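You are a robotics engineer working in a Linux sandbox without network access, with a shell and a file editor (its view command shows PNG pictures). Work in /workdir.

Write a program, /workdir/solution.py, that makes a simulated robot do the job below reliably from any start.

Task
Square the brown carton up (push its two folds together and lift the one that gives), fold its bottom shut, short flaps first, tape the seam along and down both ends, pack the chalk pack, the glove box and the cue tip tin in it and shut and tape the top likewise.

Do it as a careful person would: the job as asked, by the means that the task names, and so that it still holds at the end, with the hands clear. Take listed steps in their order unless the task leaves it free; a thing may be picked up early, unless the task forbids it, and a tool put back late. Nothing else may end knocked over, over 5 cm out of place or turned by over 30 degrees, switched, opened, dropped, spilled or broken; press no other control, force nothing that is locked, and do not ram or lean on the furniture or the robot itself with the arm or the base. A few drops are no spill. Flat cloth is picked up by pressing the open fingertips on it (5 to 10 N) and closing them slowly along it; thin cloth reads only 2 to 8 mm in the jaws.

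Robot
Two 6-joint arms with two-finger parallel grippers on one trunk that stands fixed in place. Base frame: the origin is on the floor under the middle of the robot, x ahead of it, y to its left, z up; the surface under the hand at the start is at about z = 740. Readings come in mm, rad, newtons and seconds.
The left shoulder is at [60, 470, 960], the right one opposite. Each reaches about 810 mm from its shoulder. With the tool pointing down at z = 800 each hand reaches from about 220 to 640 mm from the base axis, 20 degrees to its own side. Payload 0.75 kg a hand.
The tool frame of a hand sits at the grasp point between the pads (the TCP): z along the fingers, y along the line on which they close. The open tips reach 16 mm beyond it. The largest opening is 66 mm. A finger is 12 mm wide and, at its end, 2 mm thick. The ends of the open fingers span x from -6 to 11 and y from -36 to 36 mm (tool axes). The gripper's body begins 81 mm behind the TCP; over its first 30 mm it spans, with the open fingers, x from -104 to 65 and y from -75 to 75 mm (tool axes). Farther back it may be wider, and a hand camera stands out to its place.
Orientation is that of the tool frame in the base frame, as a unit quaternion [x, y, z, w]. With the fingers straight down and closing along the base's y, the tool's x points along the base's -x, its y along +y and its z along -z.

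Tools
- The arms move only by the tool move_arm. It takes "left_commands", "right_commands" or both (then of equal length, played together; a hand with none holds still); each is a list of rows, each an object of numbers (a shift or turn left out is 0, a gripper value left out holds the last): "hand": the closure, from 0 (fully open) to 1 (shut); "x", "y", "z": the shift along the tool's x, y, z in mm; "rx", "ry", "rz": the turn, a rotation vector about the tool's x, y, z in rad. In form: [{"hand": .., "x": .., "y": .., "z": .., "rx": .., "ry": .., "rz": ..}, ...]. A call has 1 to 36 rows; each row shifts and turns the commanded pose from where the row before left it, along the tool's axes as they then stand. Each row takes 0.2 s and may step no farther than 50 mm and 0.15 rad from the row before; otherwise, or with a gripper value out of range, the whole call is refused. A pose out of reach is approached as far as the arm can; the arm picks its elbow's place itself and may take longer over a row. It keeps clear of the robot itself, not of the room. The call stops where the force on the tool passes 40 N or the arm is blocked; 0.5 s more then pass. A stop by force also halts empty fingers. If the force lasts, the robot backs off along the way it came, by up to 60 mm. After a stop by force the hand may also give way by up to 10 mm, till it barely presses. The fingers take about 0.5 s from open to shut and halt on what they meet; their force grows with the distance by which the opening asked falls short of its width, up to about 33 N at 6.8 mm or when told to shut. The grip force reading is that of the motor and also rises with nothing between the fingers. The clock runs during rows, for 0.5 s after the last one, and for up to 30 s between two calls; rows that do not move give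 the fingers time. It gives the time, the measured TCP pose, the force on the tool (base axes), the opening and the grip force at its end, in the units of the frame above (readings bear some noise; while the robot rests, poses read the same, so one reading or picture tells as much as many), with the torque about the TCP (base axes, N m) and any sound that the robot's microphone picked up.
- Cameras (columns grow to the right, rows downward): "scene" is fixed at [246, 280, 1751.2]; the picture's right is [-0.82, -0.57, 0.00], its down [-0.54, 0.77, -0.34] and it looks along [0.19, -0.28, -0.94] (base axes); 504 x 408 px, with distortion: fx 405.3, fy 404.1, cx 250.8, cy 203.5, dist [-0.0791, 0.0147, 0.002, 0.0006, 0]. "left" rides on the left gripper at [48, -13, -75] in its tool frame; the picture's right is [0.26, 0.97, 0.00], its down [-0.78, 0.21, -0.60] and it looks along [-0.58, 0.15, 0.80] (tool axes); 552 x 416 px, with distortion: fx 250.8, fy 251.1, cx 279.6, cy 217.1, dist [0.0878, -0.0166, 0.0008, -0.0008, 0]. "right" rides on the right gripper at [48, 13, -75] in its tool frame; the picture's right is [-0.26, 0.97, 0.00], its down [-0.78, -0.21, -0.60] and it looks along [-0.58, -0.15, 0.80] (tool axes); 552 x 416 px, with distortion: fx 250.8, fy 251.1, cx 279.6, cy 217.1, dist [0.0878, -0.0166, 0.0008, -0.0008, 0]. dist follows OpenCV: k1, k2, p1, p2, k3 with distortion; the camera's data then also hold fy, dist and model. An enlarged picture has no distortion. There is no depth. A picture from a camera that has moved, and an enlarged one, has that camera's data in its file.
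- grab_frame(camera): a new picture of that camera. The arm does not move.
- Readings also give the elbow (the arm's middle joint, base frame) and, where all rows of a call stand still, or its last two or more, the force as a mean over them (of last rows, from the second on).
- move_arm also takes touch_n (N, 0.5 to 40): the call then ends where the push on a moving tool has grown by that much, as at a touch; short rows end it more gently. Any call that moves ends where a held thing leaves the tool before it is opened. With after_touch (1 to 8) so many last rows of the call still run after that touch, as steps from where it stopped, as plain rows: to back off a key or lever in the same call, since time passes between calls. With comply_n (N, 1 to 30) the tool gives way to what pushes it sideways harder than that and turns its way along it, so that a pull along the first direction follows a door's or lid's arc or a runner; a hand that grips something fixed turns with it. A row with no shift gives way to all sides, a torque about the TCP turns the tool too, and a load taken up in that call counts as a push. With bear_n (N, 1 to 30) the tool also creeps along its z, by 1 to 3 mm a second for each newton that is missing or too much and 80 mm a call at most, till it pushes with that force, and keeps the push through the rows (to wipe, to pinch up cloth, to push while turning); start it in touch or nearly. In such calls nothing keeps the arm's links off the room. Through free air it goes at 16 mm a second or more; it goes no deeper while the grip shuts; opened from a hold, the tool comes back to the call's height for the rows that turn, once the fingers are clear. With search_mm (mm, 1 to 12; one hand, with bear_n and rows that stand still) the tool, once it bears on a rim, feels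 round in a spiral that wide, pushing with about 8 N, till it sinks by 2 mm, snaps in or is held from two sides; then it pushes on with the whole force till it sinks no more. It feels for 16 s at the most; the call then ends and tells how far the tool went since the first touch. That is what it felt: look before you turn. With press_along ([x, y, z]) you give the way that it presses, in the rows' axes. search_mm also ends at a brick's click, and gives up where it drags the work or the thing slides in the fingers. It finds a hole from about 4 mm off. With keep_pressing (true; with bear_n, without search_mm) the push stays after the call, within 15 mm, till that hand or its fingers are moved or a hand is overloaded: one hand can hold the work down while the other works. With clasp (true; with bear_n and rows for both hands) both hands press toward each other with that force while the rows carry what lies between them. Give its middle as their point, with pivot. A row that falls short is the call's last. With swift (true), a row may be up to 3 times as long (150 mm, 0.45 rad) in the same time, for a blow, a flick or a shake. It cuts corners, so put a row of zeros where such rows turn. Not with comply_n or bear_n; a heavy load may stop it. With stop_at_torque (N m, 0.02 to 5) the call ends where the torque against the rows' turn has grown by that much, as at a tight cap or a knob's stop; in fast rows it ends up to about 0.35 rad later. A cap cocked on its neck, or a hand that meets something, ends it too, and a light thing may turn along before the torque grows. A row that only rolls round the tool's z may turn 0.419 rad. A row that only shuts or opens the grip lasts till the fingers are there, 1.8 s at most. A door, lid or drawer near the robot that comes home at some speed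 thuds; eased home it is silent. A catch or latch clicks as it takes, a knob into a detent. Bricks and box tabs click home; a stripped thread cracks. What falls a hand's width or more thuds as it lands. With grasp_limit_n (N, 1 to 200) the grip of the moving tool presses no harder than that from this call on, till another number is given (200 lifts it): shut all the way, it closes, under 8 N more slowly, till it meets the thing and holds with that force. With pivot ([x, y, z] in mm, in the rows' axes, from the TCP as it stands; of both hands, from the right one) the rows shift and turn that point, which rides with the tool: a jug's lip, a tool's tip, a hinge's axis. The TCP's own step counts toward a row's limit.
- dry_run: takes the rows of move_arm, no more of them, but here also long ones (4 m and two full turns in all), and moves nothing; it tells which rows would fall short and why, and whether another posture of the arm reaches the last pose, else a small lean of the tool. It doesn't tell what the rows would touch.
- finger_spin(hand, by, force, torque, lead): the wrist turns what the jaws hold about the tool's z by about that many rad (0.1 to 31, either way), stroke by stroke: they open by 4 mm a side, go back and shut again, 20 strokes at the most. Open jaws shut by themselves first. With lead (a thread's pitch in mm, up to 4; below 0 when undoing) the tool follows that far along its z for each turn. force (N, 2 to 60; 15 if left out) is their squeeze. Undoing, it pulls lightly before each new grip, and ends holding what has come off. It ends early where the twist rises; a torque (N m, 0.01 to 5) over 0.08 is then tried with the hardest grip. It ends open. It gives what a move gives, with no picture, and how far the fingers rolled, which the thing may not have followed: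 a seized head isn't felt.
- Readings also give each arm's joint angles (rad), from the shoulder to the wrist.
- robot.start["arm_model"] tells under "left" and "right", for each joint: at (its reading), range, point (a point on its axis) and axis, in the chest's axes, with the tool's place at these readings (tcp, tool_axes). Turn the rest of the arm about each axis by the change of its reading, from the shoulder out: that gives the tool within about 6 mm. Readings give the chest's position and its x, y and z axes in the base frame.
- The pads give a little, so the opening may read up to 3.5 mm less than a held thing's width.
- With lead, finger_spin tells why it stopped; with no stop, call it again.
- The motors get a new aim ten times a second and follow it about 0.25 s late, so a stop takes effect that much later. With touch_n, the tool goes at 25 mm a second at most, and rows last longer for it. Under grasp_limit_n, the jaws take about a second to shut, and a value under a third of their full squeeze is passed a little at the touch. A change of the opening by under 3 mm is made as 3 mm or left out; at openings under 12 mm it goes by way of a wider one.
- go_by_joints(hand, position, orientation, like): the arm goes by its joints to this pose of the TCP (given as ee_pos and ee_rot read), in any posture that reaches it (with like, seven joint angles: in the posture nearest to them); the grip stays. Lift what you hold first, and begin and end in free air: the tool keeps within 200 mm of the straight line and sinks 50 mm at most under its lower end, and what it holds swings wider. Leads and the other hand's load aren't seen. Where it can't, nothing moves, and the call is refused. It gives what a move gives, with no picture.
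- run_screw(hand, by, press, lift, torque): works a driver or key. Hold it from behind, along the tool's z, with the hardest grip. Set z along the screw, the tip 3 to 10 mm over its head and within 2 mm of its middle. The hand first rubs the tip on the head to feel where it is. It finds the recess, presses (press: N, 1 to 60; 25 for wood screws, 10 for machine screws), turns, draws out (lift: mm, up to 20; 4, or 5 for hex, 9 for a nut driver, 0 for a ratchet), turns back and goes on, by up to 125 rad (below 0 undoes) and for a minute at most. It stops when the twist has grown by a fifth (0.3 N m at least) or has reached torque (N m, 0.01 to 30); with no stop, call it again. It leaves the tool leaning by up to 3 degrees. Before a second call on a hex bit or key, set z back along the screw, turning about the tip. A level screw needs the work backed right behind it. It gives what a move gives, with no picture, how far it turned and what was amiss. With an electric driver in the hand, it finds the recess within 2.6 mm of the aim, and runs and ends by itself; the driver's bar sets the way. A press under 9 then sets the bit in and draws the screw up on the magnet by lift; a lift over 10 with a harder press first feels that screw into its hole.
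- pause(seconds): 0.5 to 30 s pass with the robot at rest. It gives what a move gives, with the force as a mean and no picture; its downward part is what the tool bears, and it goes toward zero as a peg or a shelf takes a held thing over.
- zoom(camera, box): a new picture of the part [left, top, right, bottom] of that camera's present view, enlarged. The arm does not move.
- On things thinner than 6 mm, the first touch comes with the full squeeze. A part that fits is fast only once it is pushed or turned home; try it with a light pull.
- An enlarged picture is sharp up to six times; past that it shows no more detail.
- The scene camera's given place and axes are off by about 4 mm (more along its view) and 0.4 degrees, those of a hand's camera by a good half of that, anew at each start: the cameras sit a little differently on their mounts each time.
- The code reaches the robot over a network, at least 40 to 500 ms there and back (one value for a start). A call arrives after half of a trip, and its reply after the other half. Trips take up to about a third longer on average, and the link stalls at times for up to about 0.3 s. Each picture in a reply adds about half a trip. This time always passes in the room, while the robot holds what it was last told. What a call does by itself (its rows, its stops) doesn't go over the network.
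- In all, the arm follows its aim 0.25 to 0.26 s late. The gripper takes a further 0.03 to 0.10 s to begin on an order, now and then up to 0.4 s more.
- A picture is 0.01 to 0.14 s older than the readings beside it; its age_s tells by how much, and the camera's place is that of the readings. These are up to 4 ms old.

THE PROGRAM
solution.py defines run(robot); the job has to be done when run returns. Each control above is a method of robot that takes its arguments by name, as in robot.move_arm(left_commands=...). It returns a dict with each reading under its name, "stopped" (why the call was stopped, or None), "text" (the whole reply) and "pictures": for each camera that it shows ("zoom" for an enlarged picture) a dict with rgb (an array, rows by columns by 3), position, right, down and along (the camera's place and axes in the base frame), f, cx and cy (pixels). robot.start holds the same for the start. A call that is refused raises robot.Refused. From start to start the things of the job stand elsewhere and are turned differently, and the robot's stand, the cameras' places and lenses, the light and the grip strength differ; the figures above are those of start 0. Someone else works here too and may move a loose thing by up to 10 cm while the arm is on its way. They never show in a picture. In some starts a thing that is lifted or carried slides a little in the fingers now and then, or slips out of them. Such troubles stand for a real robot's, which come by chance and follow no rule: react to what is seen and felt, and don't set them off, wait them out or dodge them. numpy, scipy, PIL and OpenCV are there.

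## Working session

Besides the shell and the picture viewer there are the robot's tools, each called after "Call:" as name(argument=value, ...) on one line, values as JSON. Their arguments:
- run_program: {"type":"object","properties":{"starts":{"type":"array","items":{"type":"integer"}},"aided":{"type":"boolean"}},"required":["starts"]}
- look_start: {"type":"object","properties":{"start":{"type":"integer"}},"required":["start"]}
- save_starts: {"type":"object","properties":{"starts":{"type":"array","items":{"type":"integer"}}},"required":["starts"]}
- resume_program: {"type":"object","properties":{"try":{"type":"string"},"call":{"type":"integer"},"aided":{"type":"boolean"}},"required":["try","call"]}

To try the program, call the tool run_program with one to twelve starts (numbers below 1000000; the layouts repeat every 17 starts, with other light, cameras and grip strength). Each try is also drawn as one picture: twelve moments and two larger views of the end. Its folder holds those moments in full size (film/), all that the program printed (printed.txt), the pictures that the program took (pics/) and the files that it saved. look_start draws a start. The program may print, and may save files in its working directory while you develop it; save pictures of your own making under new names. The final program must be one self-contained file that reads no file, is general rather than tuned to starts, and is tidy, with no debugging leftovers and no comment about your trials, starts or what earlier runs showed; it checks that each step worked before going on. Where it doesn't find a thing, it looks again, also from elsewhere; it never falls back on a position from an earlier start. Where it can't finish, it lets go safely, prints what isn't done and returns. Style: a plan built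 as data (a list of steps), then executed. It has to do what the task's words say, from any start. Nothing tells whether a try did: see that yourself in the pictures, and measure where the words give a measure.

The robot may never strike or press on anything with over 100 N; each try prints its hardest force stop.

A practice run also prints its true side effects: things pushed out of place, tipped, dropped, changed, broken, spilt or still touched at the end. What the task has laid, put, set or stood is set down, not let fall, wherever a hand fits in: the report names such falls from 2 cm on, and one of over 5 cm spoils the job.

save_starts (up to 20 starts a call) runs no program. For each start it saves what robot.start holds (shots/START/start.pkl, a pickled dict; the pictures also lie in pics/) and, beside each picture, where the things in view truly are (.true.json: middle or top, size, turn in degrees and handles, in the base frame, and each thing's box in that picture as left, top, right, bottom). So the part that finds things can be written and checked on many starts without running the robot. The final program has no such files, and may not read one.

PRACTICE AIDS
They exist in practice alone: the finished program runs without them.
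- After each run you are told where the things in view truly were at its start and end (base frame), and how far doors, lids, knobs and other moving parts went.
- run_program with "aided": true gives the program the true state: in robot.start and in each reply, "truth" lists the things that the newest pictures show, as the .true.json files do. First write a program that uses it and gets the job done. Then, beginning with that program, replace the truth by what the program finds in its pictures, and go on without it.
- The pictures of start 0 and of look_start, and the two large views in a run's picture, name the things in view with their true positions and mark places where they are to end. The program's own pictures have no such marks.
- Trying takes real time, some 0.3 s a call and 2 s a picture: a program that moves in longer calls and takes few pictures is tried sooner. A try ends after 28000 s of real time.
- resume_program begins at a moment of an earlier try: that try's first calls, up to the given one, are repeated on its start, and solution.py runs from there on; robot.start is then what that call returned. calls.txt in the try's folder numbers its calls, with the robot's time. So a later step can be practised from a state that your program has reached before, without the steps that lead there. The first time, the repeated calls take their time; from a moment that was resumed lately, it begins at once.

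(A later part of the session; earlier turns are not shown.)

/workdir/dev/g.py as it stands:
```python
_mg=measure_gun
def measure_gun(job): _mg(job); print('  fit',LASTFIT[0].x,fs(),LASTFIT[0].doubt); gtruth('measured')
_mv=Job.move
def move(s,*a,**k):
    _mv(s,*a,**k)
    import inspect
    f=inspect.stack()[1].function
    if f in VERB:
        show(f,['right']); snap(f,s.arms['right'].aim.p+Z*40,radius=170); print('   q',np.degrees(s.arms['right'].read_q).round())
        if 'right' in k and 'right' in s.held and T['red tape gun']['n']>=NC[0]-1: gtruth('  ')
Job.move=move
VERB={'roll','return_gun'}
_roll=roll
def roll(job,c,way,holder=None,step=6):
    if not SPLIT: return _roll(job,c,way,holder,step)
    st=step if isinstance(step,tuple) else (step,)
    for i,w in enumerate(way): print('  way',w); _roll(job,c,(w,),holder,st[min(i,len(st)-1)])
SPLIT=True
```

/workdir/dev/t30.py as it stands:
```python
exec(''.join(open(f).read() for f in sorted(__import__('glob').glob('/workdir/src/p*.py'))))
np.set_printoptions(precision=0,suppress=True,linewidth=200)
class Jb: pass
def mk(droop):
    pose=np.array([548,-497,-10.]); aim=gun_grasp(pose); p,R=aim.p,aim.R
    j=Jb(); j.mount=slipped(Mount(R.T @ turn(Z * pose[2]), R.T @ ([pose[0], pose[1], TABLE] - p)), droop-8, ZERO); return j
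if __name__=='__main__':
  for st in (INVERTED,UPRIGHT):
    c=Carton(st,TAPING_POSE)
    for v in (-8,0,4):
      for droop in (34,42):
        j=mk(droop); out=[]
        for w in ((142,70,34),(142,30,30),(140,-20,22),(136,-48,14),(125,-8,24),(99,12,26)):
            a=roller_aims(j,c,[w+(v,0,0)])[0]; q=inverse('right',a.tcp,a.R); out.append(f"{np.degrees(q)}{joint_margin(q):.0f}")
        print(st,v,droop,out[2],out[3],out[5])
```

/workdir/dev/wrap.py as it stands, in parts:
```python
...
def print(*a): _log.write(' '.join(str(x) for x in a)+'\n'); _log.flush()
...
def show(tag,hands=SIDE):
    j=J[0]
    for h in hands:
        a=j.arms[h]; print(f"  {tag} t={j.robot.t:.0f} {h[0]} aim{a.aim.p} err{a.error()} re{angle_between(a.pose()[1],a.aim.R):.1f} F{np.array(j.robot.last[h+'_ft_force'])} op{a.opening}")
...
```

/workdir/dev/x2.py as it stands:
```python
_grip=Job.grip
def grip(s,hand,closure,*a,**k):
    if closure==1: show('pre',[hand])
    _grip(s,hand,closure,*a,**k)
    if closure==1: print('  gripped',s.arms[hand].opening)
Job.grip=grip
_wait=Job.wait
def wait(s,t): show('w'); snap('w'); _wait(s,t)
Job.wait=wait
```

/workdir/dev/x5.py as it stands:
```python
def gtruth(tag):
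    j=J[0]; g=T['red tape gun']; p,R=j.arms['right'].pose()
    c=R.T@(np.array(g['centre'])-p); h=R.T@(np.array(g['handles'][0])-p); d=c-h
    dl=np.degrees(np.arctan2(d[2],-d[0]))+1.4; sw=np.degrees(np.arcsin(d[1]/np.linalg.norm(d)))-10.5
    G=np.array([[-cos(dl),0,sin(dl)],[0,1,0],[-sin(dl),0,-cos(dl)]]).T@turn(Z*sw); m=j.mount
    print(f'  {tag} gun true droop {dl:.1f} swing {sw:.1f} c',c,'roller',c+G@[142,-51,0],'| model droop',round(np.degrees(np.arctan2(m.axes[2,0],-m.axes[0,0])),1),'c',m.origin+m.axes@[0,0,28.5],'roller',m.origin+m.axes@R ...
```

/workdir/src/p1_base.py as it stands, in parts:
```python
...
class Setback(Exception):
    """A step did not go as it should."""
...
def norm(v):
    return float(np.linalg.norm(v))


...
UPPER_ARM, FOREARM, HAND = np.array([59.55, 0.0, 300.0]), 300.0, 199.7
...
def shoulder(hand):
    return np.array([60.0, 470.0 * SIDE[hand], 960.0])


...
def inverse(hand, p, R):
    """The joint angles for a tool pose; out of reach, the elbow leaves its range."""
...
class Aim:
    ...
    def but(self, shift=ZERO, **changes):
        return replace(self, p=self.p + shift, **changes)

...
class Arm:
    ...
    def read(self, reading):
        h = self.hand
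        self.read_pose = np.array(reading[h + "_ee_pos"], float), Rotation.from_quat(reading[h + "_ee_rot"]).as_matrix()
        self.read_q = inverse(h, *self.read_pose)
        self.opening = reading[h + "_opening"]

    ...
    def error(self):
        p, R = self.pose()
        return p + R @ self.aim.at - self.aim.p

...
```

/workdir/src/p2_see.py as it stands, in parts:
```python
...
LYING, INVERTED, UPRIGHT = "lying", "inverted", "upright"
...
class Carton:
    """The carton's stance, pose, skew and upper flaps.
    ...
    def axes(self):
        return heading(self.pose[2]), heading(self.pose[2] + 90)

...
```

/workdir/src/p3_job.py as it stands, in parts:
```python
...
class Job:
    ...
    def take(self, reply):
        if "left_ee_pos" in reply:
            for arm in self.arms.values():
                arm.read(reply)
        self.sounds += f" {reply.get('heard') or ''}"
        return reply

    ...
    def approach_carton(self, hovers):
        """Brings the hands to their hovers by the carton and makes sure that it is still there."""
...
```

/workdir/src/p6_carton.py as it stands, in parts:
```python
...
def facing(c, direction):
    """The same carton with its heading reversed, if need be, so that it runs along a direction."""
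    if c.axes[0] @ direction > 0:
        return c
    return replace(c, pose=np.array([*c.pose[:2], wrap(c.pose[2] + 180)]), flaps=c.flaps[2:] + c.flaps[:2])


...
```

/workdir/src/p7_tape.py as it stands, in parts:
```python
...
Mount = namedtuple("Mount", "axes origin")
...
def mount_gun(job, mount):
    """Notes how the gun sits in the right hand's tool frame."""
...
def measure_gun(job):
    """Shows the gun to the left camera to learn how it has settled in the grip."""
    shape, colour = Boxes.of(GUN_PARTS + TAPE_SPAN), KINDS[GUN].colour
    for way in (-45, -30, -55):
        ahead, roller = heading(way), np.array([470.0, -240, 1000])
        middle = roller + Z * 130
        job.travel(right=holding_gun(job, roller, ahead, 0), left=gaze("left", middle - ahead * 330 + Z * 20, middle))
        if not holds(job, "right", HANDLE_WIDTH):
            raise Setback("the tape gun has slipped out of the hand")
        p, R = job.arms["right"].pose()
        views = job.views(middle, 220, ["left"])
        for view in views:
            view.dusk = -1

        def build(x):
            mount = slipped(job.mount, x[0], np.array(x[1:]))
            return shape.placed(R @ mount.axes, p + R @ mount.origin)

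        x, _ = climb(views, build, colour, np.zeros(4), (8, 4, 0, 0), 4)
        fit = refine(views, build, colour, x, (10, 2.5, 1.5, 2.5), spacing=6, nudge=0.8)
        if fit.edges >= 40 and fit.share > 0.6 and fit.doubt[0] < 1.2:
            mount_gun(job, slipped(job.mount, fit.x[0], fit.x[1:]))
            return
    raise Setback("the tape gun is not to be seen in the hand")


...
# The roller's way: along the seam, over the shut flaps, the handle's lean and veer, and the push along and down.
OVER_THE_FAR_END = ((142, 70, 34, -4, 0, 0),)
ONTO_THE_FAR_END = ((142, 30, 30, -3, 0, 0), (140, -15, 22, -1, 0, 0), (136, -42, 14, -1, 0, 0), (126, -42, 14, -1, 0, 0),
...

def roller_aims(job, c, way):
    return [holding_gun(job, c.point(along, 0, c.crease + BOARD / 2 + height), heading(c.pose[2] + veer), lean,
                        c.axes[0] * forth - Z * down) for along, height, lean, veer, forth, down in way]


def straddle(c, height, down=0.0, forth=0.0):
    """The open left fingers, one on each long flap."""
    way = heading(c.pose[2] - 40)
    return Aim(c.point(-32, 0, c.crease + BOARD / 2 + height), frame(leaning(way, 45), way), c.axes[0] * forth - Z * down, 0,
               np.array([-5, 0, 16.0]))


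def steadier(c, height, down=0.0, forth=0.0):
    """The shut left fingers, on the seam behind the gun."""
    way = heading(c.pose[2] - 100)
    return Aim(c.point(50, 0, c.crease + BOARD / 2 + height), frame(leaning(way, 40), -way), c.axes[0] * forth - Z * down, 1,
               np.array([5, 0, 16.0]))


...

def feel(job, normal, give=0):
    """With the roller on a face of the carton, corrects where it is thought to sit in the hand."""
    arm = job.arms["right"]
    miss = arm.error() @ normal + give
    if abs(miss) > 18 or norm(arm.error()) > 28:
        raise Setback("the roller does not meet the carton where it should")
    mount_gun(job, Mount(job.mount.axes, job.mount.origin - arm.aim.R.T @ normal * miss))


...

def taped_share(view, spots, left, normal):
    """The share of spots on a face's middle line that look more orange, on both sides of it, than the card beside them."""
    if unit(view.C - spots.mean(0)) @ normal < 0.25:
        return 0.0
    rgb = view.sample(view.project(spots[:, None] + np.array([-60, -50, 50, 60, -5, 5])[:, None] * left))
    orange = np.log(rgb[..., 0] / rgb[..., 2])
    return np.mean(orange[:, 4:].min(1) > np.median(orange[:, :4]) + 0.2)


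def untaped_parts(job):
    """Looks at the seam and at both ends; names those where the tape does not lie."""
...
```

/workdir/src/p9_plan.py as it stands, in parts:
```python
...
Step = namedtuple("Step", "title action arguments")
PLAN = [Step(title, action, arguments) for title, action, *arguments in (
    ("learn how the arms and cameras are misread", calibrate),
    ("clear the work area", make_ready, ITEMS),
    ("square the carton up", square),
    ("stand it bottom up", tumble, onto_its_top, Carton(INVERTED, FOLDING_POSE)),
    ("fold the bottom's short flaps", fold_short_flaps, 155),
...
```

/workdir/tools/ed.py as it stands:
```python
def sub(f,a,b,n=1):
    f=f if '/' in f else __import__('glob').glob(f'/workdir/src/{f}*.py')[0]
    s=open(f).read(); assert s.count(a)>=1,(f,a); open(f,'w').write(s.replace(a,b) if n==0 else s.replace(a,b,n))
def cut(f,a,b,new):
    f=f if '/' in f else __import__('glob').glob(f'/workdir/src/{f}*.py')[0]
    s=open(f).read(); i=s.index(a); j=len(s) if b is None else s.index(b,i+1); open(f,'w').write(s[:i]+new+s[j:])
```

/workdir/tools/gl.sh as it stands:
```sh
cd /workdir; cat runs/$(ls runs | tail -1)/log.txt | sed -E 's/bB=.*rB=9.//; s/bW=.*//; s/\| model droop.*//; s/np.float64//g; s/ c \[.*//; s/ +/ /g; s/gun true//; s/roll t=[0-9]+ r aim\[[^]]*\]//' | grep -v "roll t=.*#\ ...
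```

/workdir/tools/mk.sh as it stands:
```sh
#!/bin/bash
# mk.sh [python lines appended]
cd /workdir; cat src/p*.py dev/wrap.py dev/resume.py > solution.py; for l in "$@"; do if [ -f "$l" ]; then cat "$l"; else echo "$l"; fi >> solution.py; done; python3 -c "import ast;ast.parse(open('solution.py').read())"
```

View /tmp/m1.png

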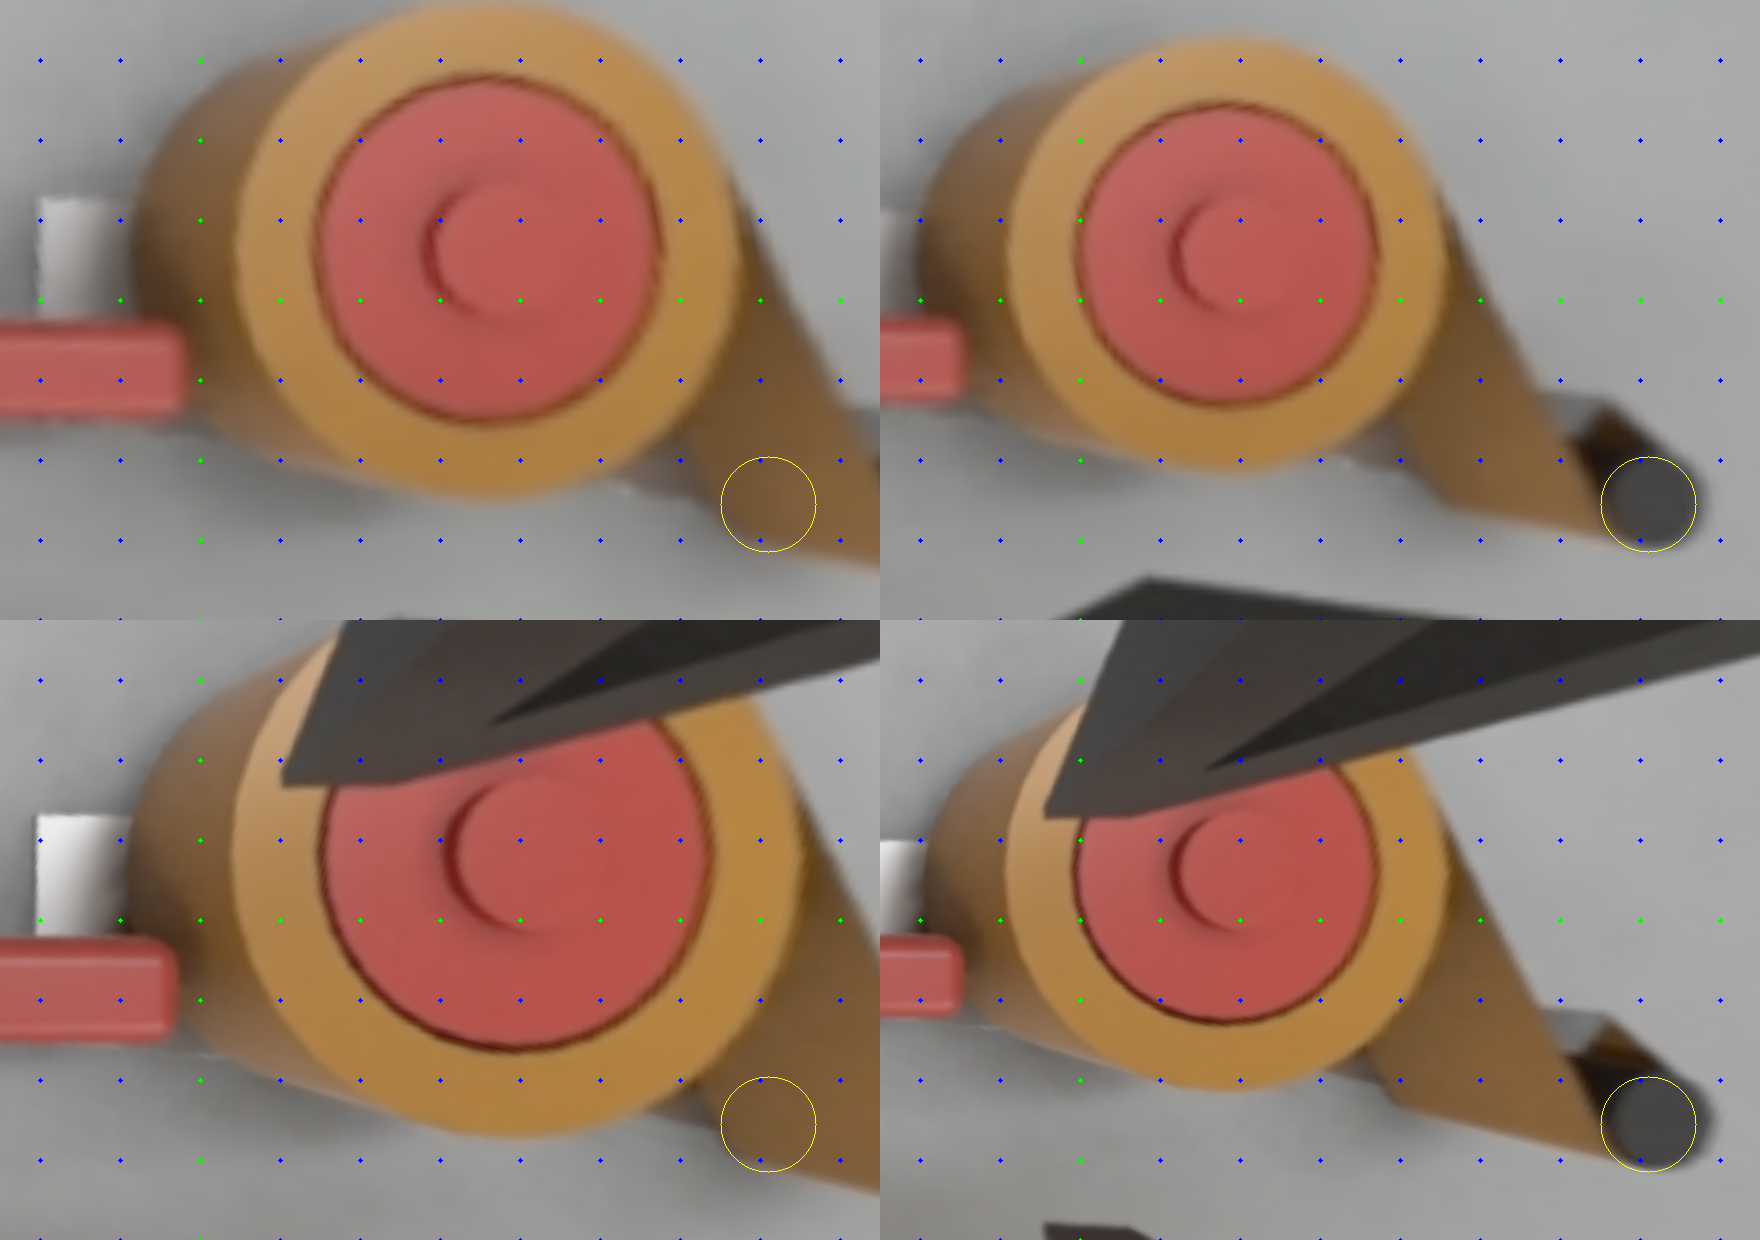

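```bash
cd /workdir && python3 - <<'E'
import cv2,numpy as np
ims=[]
for r,n,box in (('060',556,(250,60,450,220)),('060',560,(230,60,430,220)),('060',562,(200,60,400,220)),('061',557,(150,170,350,330)),('061',575,(170,160,370,320)),('061',584,(150,170,350,330)),('061',586,(150,170,350,330)),('061',588,(150,170,350,330)),('061',590,(150,170,350,330))):
    i=cv2.imread(f'runs/{r}_start14/pics/{n}_zoom.png')[box[1]:box[3],box[0]:box[2]]; i=cv2.resize((255*(i/255.)**0.65).astype('uint8'),None,fx=2.3,fy=2.3,interpolation=cv2.INTER_CUBIC); cv2.putText(i,f'{r} {n}',(5,15),0,.5,(0,255,255)); ims.append(i)
cv2.imwrite('/tmp/m2.png',np.vstack([np.hstack(ims[k:k+3]) for k in (0,3,6)]))
E
```

```text
(no output)
```

View /tmp/m2.png

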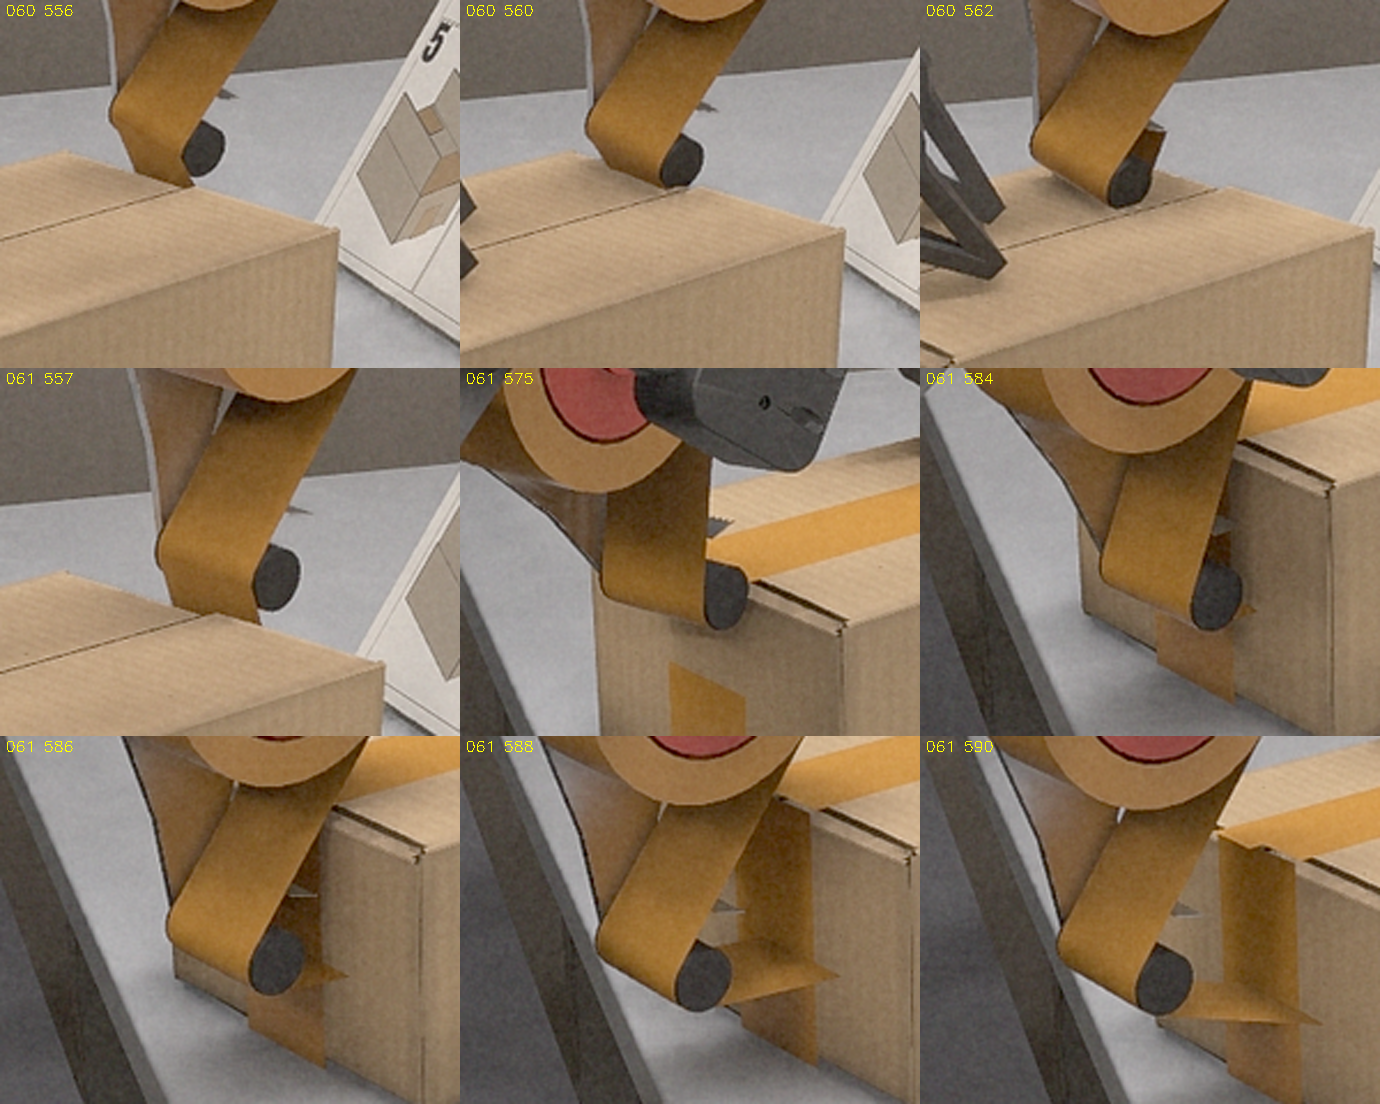

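```bash
cd /workdir && cat > dev/t33.py <<'E'
exec(open('/workdir/dev/t30.py').read().split("if __name__")[0])
for st in (INVERTED,UPRIGHT):
  for pose in ((385,-65,20),(400,-60,20),(385,-45,20),(385,-65,24),(370,-45,24),(385,-45,16),(400,-65,26),(400,-80,26)):
    c=Carton(st,np.array(pose,float)); j=mk(39); out=[]
    for w in ((136,-36,14,-1),(126,-32,17,-1),(-132,-10,64,12),(-132,-44,64,12),(-132,-44,64,16),(-155,60,34,6)):
        a=roller_aims(j,c,[w+(0,0)])[0]; q=inverse('right',a.tcp,a.R); wr=a.tcp-HAND*a.R[:,2]-shoulder('right')
        out.append(f"{np.degrees(q)[[2,4]]}r{norm(wr[:2]):.0f}")
    print(st,pose,*out)
E
python3 dev/t33.py
```

```text
inverted (385, -65, 20) [34. 78.]r549 [50. 71.]r524 [161.  31.]r111 [165.  38.]r111 [164.  47.]r116 [121.  50.]r192
inverted (400, -60, 20) [11. 86.]r564 [41. 74.]r539 [159.  35.]r124 [163.  41.]r124 [162.  49.]r130 [119.  51.]r206
inverted (385, -45, 20) [19. 82.]r560 [44. 72.]r535 [158.  29.]r128 [162.  36.]r128 [162.  44.]r131 [119.  46.]r208
inverted (385, -65, 24) [17. 86.]r561 [44. 76.]r535 [161.  47.]r113 [165.  49.]r113 [163.  59.]r124 [121.  58.]r194
inverted (370, -45, 24) [21. 83.]r559 [44. 74.]r534 [160.  37.]r117 [164.  42.]r117 [163.  51.]r124 [120.  52.]r199
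inverted (385, -45, 16) [35. 74.]r548 [50. 67.]r523 [157.  21.]r138 [161.  32.]r138 [161.  36.]r135 [118.  40.]r212
inverted (400, -65, 26) [11. 90.]r579 [29. 82.]r553 [158.  57.]r129 [162.  59.]r129 [160.  66.]r144 [119.  63.]r208
inverted (400, -80, 26) [11. 91.]r571 [36. 81.]r545 [159.  62.]r122 [163.  63.]r122 [161.  70.]r138 [120.  66.]r199
upright (385, -65, 20) [51. 68.]r549 [62. 63.]r524 [169.  51.]r111 [170.  65.]r111 [169.  66.]r116 [134.  40.]r192
upright (400, -60, 20) [41. 71.]r564 [56. 65.]r539 [166.  52.]r124 [168.  64.]r124 [166.  66.]r130 [132.  42.]r206
upright (385, -45, 20) [44. 69.]r560 [58. 63.]r535 [166.  50.]r128 [167.  63.]r128 [166.  64.]r131 [132.  37.]r208
upright (385, -65, 24) [44. 73.]r561 [58. 67.]r535 [169.  57.]r113 [170.  67.]r113 [168.  69.]r124 [134.  49.]r194
upright (370, -45, 24) [45. 71.]r559 [58. 65.]r534 [168.  53.]r117 [169.  65.]r117 [168.  67.]r124 [133.  43.]r199
upright (385, -45, 16) [51. 64.]r548 [63. 58.]r523 [164.  47.]r138 [165.  61.]r138 [166.  62.]r135 [131.  29.]r212
upright (400, -65, 26) [29. 80.]r579 [48. 72.]r553 [165.  63.]r129 [167.  68.]r129 [164.  70.]r144 [132.  55.]r208
upright (400, -80, 26) [36. 78.]r571 [53. 71.]r545 [167.  65.]r122 [168.  70.]r122 [165.  72.]r138 [133.  59.]r199
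```

```bash
cd /workdir && cat > dev/t34.py <<'E'
exec(open('/workdir/dev/t30.py').read().split("if __name__")[0])
import itertools
W=((142,70,34,-3),(142,30,30,-2),(139,-15,24,-1),(135,-33,18,-1),(126,-33,15,-1),(126,-20,18,-1),(126,-4,23,-1),(99,12,26,0),(55,12,24,0),(0,12,35,1),(-70,12,47,3),(-104,12,50,5),(-118,9,50,7),(-128,4,52,10),(-134,-2,58,13),(-134,-8,66,14),(-131,-44,66,14),(-130,-44,45,10),(-131,-44,29,6),(-155,-20,34,6),(-155,60,34,6))
J={d:mk(d) for d in (36,43)}
for st in (INVERTED,UPRIGHT):
  R=[]
  for pose in itertools.product((375,385,395,405),(-80,-65,-50,-35),(14,17,20,23)):
    lo,hi,q5,r,w5=999,0,999,999,None
    for d,(a,b,y) in itertools.product(J,((8,0,2.5),(-8,0,-2.5),(0,8,-2.5),(0,-8,2.5))):
        c=Carton(st,np.array(pose,float)+[a,b,y])
        for w,aim in zip(W,roller_aims(J[d],c,[w+(0,0) for w in W])):
            q=np.degrees(inverse('right',aim.tcp,aim.R)); wr=aim.tcp-HAND*aim.R[:,2]-shoulder('right')
            lo=min(lo,q[2]); hi=max(hi,q[2]); r=min(r,norm(wr[:2]))
            if q[4]<q5: q5,w5=q[4],w
    R.append((min((lo-24)/2,(174-hi)*1.5,q5-8,(r-85)/3),pose,round(lo),round(hi),round(q5),round(r),w5))
  for x in sorted(R,reverse=True)[:6]+[x for x in R if x[1]==(385,-65,20)]: print(st,round(x[0],1),*x[1:])
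E
python3 dev/t34.py
```

```text
inverted 2.8 (385, -65, 20) 30 168 14 93 (-134, -2, 58, 13)
inverted 2.8 (405, -80, 17) 30 168 13 95 (-134, -2, 58, 13)
inverted 2.2 (395, -80, 20) 30 168 19 92 (-104, 12, 50, 5)
inverted 1.9 (375, -65, 23) 31 169 19 91 (-104, 12, 50, 5)
inverted 0.8 (395, -80, 17) 37 169 9 88 (-134, -2, 58, 13)
inverted 0.6 (375, -65, 20) 38 169 9 87 (-134, -2, 58, 13)
inverted 2.8 (385, -65, 20) 30 168 14 93 (-134, -2, 58, 13)
upright 6.5 (375, -35, 23) 39 170 14 111 (-104, 12, 50, 5)
upright 5.9 (395, -50, 20) 39 170 14 111 (-104, 12, 50, 5)
upright 5.9 (405, -65, 20) 39 170 17 108 (-104, 12, 50, 5)
upright 5.7 (385, -50, 23) 39 170 18 108 (-104, 12, 50, 5)
upright 4.3 (395, -50, 23) 33 169 20 114 (-104, 12, 50, 5)
upright 4.2 (405, -65, 23) 32 170 24 107 (-104, 12, 50, 5)
upright 1.5 (385, -65, 20) 50 173 13 93 (-104, 12, 50, 5)
```

```bash
cd /workdir && cat > /tmp/e.py <<'E'
exec(open('/workdir/tools/ed.py').read())
cut('p7','OVER_THE_FAR_END =','def roller_aims','''OVER_THE_FAR_END = ((142, 70, 34, -3, 0, 0),)
DOWN_THE_FAR_END = ((142, 30, 30, -2, 0, 0), (139, -15, 24, -1, 0, 0), (135, -33, 18, -1, 0, 0), (128, -33, 15, -1, 0, 0))
UP_THE_FAR_END = ((126, -20, 18, -1, -6.5, 0), (126, -4, 23, -1, -6.5, 0))
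OVER_THE_FAR_EDGE = ((124, 6, 26, -1, -2, -1), (116, 15, 27, 0, 0, -1), (106, 14, 26, 0, 0, 0), (101, 12, 26, 0, -1, 9),
                     (55, 12, 24, 0, -1, 10))
ALONG_THE_SEAM = ((-70, 12, 47, 3, -1, 11),)
ROUND_THE_NEAR_EDGE = ((-104, 12, 50, 4, -1, 10), (-118, 9, 50, 5, 0, 6), (-128, 4, 51, 8, 0, 3), (-135, -2, 56, 14, 0, 0),
                       (-135, -10, 66, 14, 0, 0), (-131, -16, 66, 14, 6, 0))
DOWN_THE_NEAR_END = ((-131, -44, 66, 14, 6, 0),)
CUTTING = ((-130, -42, 45, 10, 4.5, 0), (-131, -42, 29, 6, 4, 0))
CLEAR_OF_THE_END = ((-145, -42, 32, 6, 0, 0), (-155, -20, 34, 6, 0, 0), (-155, 60, 34, 6, 0, 0))
PULLING_OFF = ((-195, 50, 55, 12, 0, 0),)
LEG = 44


''')
cut('p7','def feel(','def taped_share','''def feel(job, normal, give):
    """With the roller on a face of the carton, corrects where it is thought to sit in the hand; the grip gives a little."""
    arm = job.arms["right"]
    miss = arm.error() @ normal + give
    if abs(miss) > 18 or norm(arm.error()) > 28:
        raise Setback("the roller does not meet the carton where it should")
    mount_gun(job, Mount(job.mount.axes, job.mount.origin - arm.aim.R.T @ normal * miss))


def check_unrolling(job):
    if "rip" not in job.sounds or "snap" in job.sounds:
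        raise Setback("the tape does not run")
    job.sounds = ""


def stick_on(job, c):
    """Presses the roller on the far end, harder and harder, until the tape is heard to take."""
    roll(job, c, DOWN_THE_FAR_END, straddle, (20, 15, 12, 5))
    height = -LEG - np.clip(job.arms["right"].error()[2], -18, 5)
    job.sounds = ""
    for push in PUSHES:
        roll(job, c, [(126, height, 15, -1, -push, 0)], straddle)
        feel(job, c.axes[0], 0.8 * push)
        if "rip" in job.sounds:
            break
PUSHES=(3,4,5,6,7)


def lay_tape(job):
    """Shuts the long flaps with the left hand and runs the gun up the far end, along the seam and down the near end."""
    job.carton = facing(job.carton, X)
    c = job.approach_carton(lambda c: {"left": straddle(c, 85), "right": roller_aims(job, c, OVER_THE_FAR_END)[0]})
    ahead, left = c.axes
    job.move((15, 7), left=[straddle(c, 50), straddle(c, 20, 9), straddle(c, 0, 18)])
    if job.arms["left"].error()[2] > 8:
        raise Setback("the long flaps do not shut")
    stick_on(job, c)
    roll(job, c, UP_THE_FAR_END + OVER_THE_FAR_EDGE, straddle)
    job.carton = replace(c, flaps=(90, 90, 90, 90), taped=True)
    feel(job, Z, 1)
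    job.move((8, 10, 20, 30), left=[straddle(c, 0), straddle(c, 18), straddle(c, 50).but(left * 90),
                                    steadier(c, 90).but(left * 110 - ahead * 30)])
    roll(job, c, ALONG_THE_SEAM, step=8)
    feel(job, Z, 4)
    job.move((30, 20, 6), left=[steadier(c, 70).but(left * 70), steadier(c, 15), steadier(c, 0), steadier(c, 0, 19)])
    roll(job, c, ROUND_THE_NEAR_EDGE, steadier)
    feel(job, -ahead, 3)
    job.sounds = ""
    roll(job, c, DOWN_THE_NEAR_END + CUTTING, steadier)
    roll(job, c, CLEAR_OF_THE_END, steadier, (6, 12, 20))
    job.move((8, 25), left=[steadier(c, 0), steadier(c, 90).but(left * 60)])
    if "snap" not in job.sounds:
        job.move(15, right=roller_aims(job, c, PULLING_OFF))


''')
sub('p7','(10, 2.5, 1.5, 2.5)','(10, 1, 1, 2)')
E
python3 /tmp/e.py
cat > dev/y.py <<'E'
def gbj(job):
    for h,a in job.arms.items():
        show('before',[h]); L=job.robot.last; t=job.robot.t
        r=job.take(job.robot.go_by_joints(hand=h,position=list(L[h+'_ee_pos']),orientation=list(L[h+'_ee_rot']),like=list(L[h+'_joint angles'])))
        print('way gbj',job.robot.t-t,np.array(r[h+'_ee_pos'])-L[h+'_ee_pos'],r['text'][:100].replace('\n','|'))
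        a.command=np.array(L[h+'_ee_pos'],float),Rotation.from_quat(L[h+'_ee_rot']).as_matrix()
        job.move(10,**{h:a.aim.but(Z*30)}); show('way after',[h])
PLAN[18]=Step('insp',lambda j:print('way',untaped_parts(j)),())
PLAN[19]=Step('gbj',gbj,())
E
tools/mk.sh dev/x2.py dev/x5.py dev/g.py dev/y.py
```

```text
(no output)
```

Call:
resume_program(try="059_start14", call=454, aided=true)

```text
start 14: the program ran to its end; ended at 821 s after 111 calls; force stops 0; side effects: none; picture: runs/062_start14/film.png
truly, at the start (base frame, mm): brown carton middle [351.0, -79.0, 742.0], turned -67.0 degrees; chalk pack middle [354.0, 232.0, 753.0], turned -168.0 degrees; brown carton inside top [310.0, -96.0, 818.0], turned -67.0 degrees; glove box middle [481.0, 130.0, 756.0], turned 114.0 degrees; cue tip tin middle [527.0, -5.0, 752.0], turned 6.0 degrees; brown carton front bottom flap middle [269.0, -113.0, 742.0], turned to 0.0 degrees (shut 90.0, open 0.0); brown carton left bottom flap middle [260.0, -79.0, 748.0], turned to 0.0 degrees (shut 90.0, open 0.0); brown carton left wall middle [338.0, -47.0, 748.0], turned to 2.0 degrees (shut 90.0, open 0.0); brown carton back wall middle [409.0, -218.0, 751.0], turned to 178.0 degrees (shut 90.0, open 0.0); brown carton back bottom flap middle [327.0, -252.0, 751.0], turned to 0.0 degrees (shut 90.0, open 0.0); brown carton left top flap middle [416.0, -14.0, 748.0], turned to 0.0 degrees (shut 90.0, open 0.0); brown carton front top flap middle [434.0, -45.0, 742.0], turned to 0.0 degrees (shut 90.0, open 0.0); brown carton right bottom flap middle [344.0, -283.0, 744.0], turned to -0.0 degrees (shut 90.0, open 0.0); brown carton right wall middle [423.0, -250.0, 744.0], turned to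 2.0 degrees (shut 90.0, open 0.0); brown carton back top flap middle [491.0, -184.0, 751.0], turned to 0.0 degrees (shut 90.0, open 0.0); brown carton right top flap middle [501.0, -218.0, 744.0], turned to -0.0 degrees (shut 90.0, open 0.0)
truly, at the end (base frame, mm): brown carton middle [355.0, 16.0, 792.0], turned 21.0 degrees; chalk pack middle [461.0, -21.0, 760.0], turned -70.0 degrees; glove box middle [407.0, -32.0, 762.0], turned -73.0 degrees; brown carton left top flap middle [316.0, -79.0, 840.0], turned to 89.2 degrees (shut 90.0, open 0.0); brown carton right top flap middle [455.0, -30.0, 840.0], turned to 88.8 degrees (shut 90.0, open 0.0); brown carton right wall middle [490.0, -16.0, 792.0], turned to 87.5 degrees (shut 90.0, open 0.0); brown carton left wall middle [281.0, -94.0, 792.0], turned to 87.5 degrees (shut 90.0, open 0.0); brown carton back top flap middle [405.0, -97.0, 866.0], turned to 53.3 degrees (shut 90.0, open 0.0); brown carton front top flap middle [366.0, -13.0, 866.0], turned to 53.3 degrees (shut 90.0, open 0.0); brown carton right bottom flap middle [455.0, -30.0, 745.0], turned to 89.7 degrees (shut 90.0, open 0.0); brown carton back wall middle [416.0, -126.0, 792.0], turned to 92.5 degrees (shut 90.0, open 0.0); brown carton front bottom flap middle [369.0, -20.0, 742.0], turned to 90.0 degrees (shut 90.0, open 0.0); leaflet middle [736.0, -53.0, 873.0], turned -91.0 degrees; brown carton back bottom flap middle [402.0, -90.0, 742.0], turned to 90.0 degrees (shut 90.0, open 0.0)
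truly, parts that move: brown carton front bottom flap turns from 90 (shut) to 0 (open) degrees: 0 at the start, 0 to 90 on the way, 90 at the end; brown carton left bottom flap turns from 90 (shut) to 0 (open) degrees: 0 at the start, 0 to 89.7 on the way, 89.7 at the end; brown carton left wall turns from 90 (shut) to 0 (open) degrees: 2 at the start, 2 to 87.5 on the way, 87.5 at the end; brown carton back wall turns from 90 (shut) to 0 (open) degrees: 178 at the start, 92.5 to 178 on the way, 92.5 at the end; brown carton back bottom flap turns from 90 (shut) to 0 (open) degrees: 0 at the start, 0 to 90 on the way, 90 at the end; brown carton left top flap turns from 90 (shut) to 0 (open) degrees: 0 at the start, 0 to 92.8 on the way, 89.2 at the end; brown carton front top flap turns from 90 (shut) to 0 (open) degrees: 0 at the start, 0 to 90.4 on the way, 53.3 at the end; brown carton right bottom flap turns from 90 (shut) to 0 (open) degrees: -0 at the start, -0 to 89.7 on the way, 89.7 at the end
```

```bash
cd /workdir && tools/gl.sh | grep -v "^return\|^carton" | sed 's/ F\[[^]]*\]//'
```

```text
== 16 tape the top t=695 #455 
tape gun #461 [ 548.3 -497.5 -9.9] n179 s0.86 d1.5 err [1.3 1.5 0.1] 
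tape gun #464 [ 558.1 -500.4 -10.3] n75 s0.70 d1.4 err [11.1 -1.4 -0.3] pre t=704 r aim[ 508. -507.7 766.5] err[ 0.3 1.7 -1.6] re1.1 op50.0 gripped 22.0 fit [10.7 4.7 0.1 1.8] n140 s0.
way (142, 30, 30, -2, 0, 0) err[ 2.8 -4.5 -2.8] re0.5 op22.0 q [35. 25. 74. 55. 52. 69.] droop 40.0 swing 0.3 
way (139, -15, 24, -1, 0, 0) err[ 2.4 -4.4 -4.3] re0.5 op22.0 q [34. 33. 68. 56. 56. 71.] droop 40.3 swing 0.4 
way (135, -33, 18, -1, 0, 0) err[ 1. -3.4 -4. ] re0.7 op22.0 q [33. 40. 58. 53. 62. 80.] droop 40.3 swing 0.2 
way (128, -33, 15, -1, 0, 0) err[ 0.7 -2.4 -3.3] re0.6 op22.0 q [33. 42. 54. 52. 65. 84.] droop 39.8 swing 0.6 
way (126, (-40.73736246144881), 15, -1, -3, 0) err[-0.5 -4.4 -5.9] re1.5 op22.0 q [33. 42. 55. 52. 64. 84.] droop 40.1 swing 0.2 
way (126, (-40.73736246144881), 15, -1, -4, 0) err[-1.9 -4.5 -6.5] re1.7 op22.0 q [33. 42. 55. 52. 65. 84.] droop 39.7 swing 0.7 
way (126, (-40.73736246144881), 15, -1, -5, 0) err[-3.5 -3.8 -7. ] re2.1 op22.0 q [33. 42. 55. 52. 65. 84.] droop 40.3 swing 1.2 
way (126, (-40.73736246144881), 15, -1, -6, 0) SOUND heard 732.1 rip err[ -6.7 -5.5 -10.6] re2.9 op22.0 q [33. 42. 56. 52. 65. 84.] droop 40.4 swing 2.3 
way (126, -20, 18, -1, -6.5, 0) SOUND heard 733.6 rip err[-12.5 -3.8 -13.3] re3.8 op22.7 q [34. 37. 62. 53. 62. 82.] droop 43.7 swing 4.2 
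way (126, -4, 23, -1, -6.5, 0) err[-14.1 -0.8 -14. ] re3.7 op22.7 q [35. 31. 71. 55. 57. 76.] droop 43.8 swing 5.3 
way (124, 6, 26, -1, -2, -1) err[ -7. 0.4 -10.2] re2.1 op22.3 q [35. 27. 76. 57. 54. 70.] droop 45.0 swing 3.3 
way (116, 15, 27, 0, 0, -1) err[ 0.7 1. -8.2] re0.7 op22.3 q [35. 24. 78. 57. 53. 67.] droop 45.1 swing 3.6 
way (106, 14, 26, 0, 0, 0) err[ 0.2 -1.8 -7.3] re1.1 op22.3 q [35. 23. 79. 57. 54. 69.] droop 45.2 swing 3.3 
way (101, 12, 26, 0, -1, 9) err[-1.5 -1.2 -5.3] re1.2 op22.3 q [36. 22. 81. 57. 53. 68.] droop 44.9 swing 3.8 
way (55, 12, 24, 0, -1, 10) SOUND heard 742.8 snap, rip err[-2.5 -4.8 -4.4] re1.6 op22.3 q [37. 15. 91. 58. 52. 68.] droop 45.4 swing 3.8 
way (-70, 12, 47, 3, -1, 11) SOUND heard 756.0 snap err[-4. -3.8 -3.2] re2.5 op22.3 q [ 50. -17. 143. 102. 29. 10.] droop 44.8 swing 4.3 
way (-104, 12, 50, 4, -1, 10) err[-2.5 -5. -4.5] re2.6 op22.3 q [ 56. -24. 151. 113. 26. -0.] droop 45.7 swing 4.1 
way (-118, 9, 50, 5, 0, 6) err[ 0.4 -3.8 -1.5] re1.2 op22.3 q [ 57. -26. 154. 115. 26. -3.] droop 45.3 swing 3.8 
way (-128, 4, 51, 8, 0, 3) err[ 0.7 -5.1 -2.1] re0.9 op22.3 q [ 55. -27. 156. 112. 30. -5.] droop 45.2 swing 3.6 
way (-135, -2, 56, 14, 0, 0) err[ 1.4 -2.6 0.6] re0.5 op22.3 q [ 48. -25. 161. 112. 42. -19.] droop 45.9 swing 3.9 
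way (-135, -10, 66, 14, 0, 0) err[ 4.6 -1.4 3.3] re0.5 op22.3 q [ 51. -12. 170. 136. 58. -54.] droop 45.8 swing 3.4 
way (-131, -16, 66, 14, 6, 0) err[ 4.4 4.5 13.7] re3.0 op22.3 q [ 51. -9. 170. 136. 61. -59.] droop 45.3 swing 3.6 
way (-131, -44, 66, 14, 6, 0) err[ 5.6 15.2 31.9] re6.1 op23.0 q [ 50. 4. 169. 139. 73. -70.] droop 55.0 swing 6.5 
way (-130, -42, 45, 10, 4.5, 0) err[-2.5 26.9 36.5] re7.4 op23.0 q [ 51. -17. 153. 111. 42. -11.] droop 55.6 swing 5.6 
way (-131, -42, 29, 6, 4, 0) err[-3.2 10.6 10.6] re3.4 op22.7 q [ 48. -12. 139. 82. 39. 33.] droop 60.5 swing 4.8 
way (-145, -42, 32, 6, 0, 0) err[8.4 2.4 7.9] re1.7 op22.7 q [ 49. -16. 144. 88. 35. 27.] droop 61.1 swing 5.8 
way (-155, -20, 34, 6, 0, 0) err[ 2.4 -2.8 1.4] re0.4 op22.7 q [ 52. -22. 146. 83. 33. 35.] droop 60.9 swing 5.2 
way (-155, 60, 34, 6, 0, 0) err[-0.4 -0.7 0.6] re0.6 op22.7 q [ 52. -30. 135. 60. 39. 63.] droop 60.7 swing 5.4 SOUND heard 784.7 rip
== 17 put the
tape gun back t=787 #534 
tape gun #545 [ 545.8 -496.2 -10.4] n180 s0.77 d1.5 err [-0.2 0.8 -0.4] 
== 18 insp t=806 #545 
way ['seam', 'near end', 'far end']
== 19 gbj t=817 #561
way gbj 1.1999999999999318 [-1. 0.7 -6.6] clock: 817.8|left_ee_pos: [522.4, 126.4, 904.1]|left_ee_rot: [0.682, 0.599, -0.381, 0.178]|left_ft_f before t=819 r aim[ 239.9 -145.3 966.6] err[ 2.7 -3.7 0.3
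way gbj 0.7999999999999545 [-0.5 -1.1 -2.8] clock: 819.8|left_ee_pos: [521.5, 127.5, 924.5]|left_ee_rot: [0.679, 0.602, -0.384, 0.168]|left_ft_f 
way after t=821 r aim[ 239.9 -145.3 996.6] err[ 0.6 -2.7 -6.2] re1.2 op65.9
== end t=821 #565 
```

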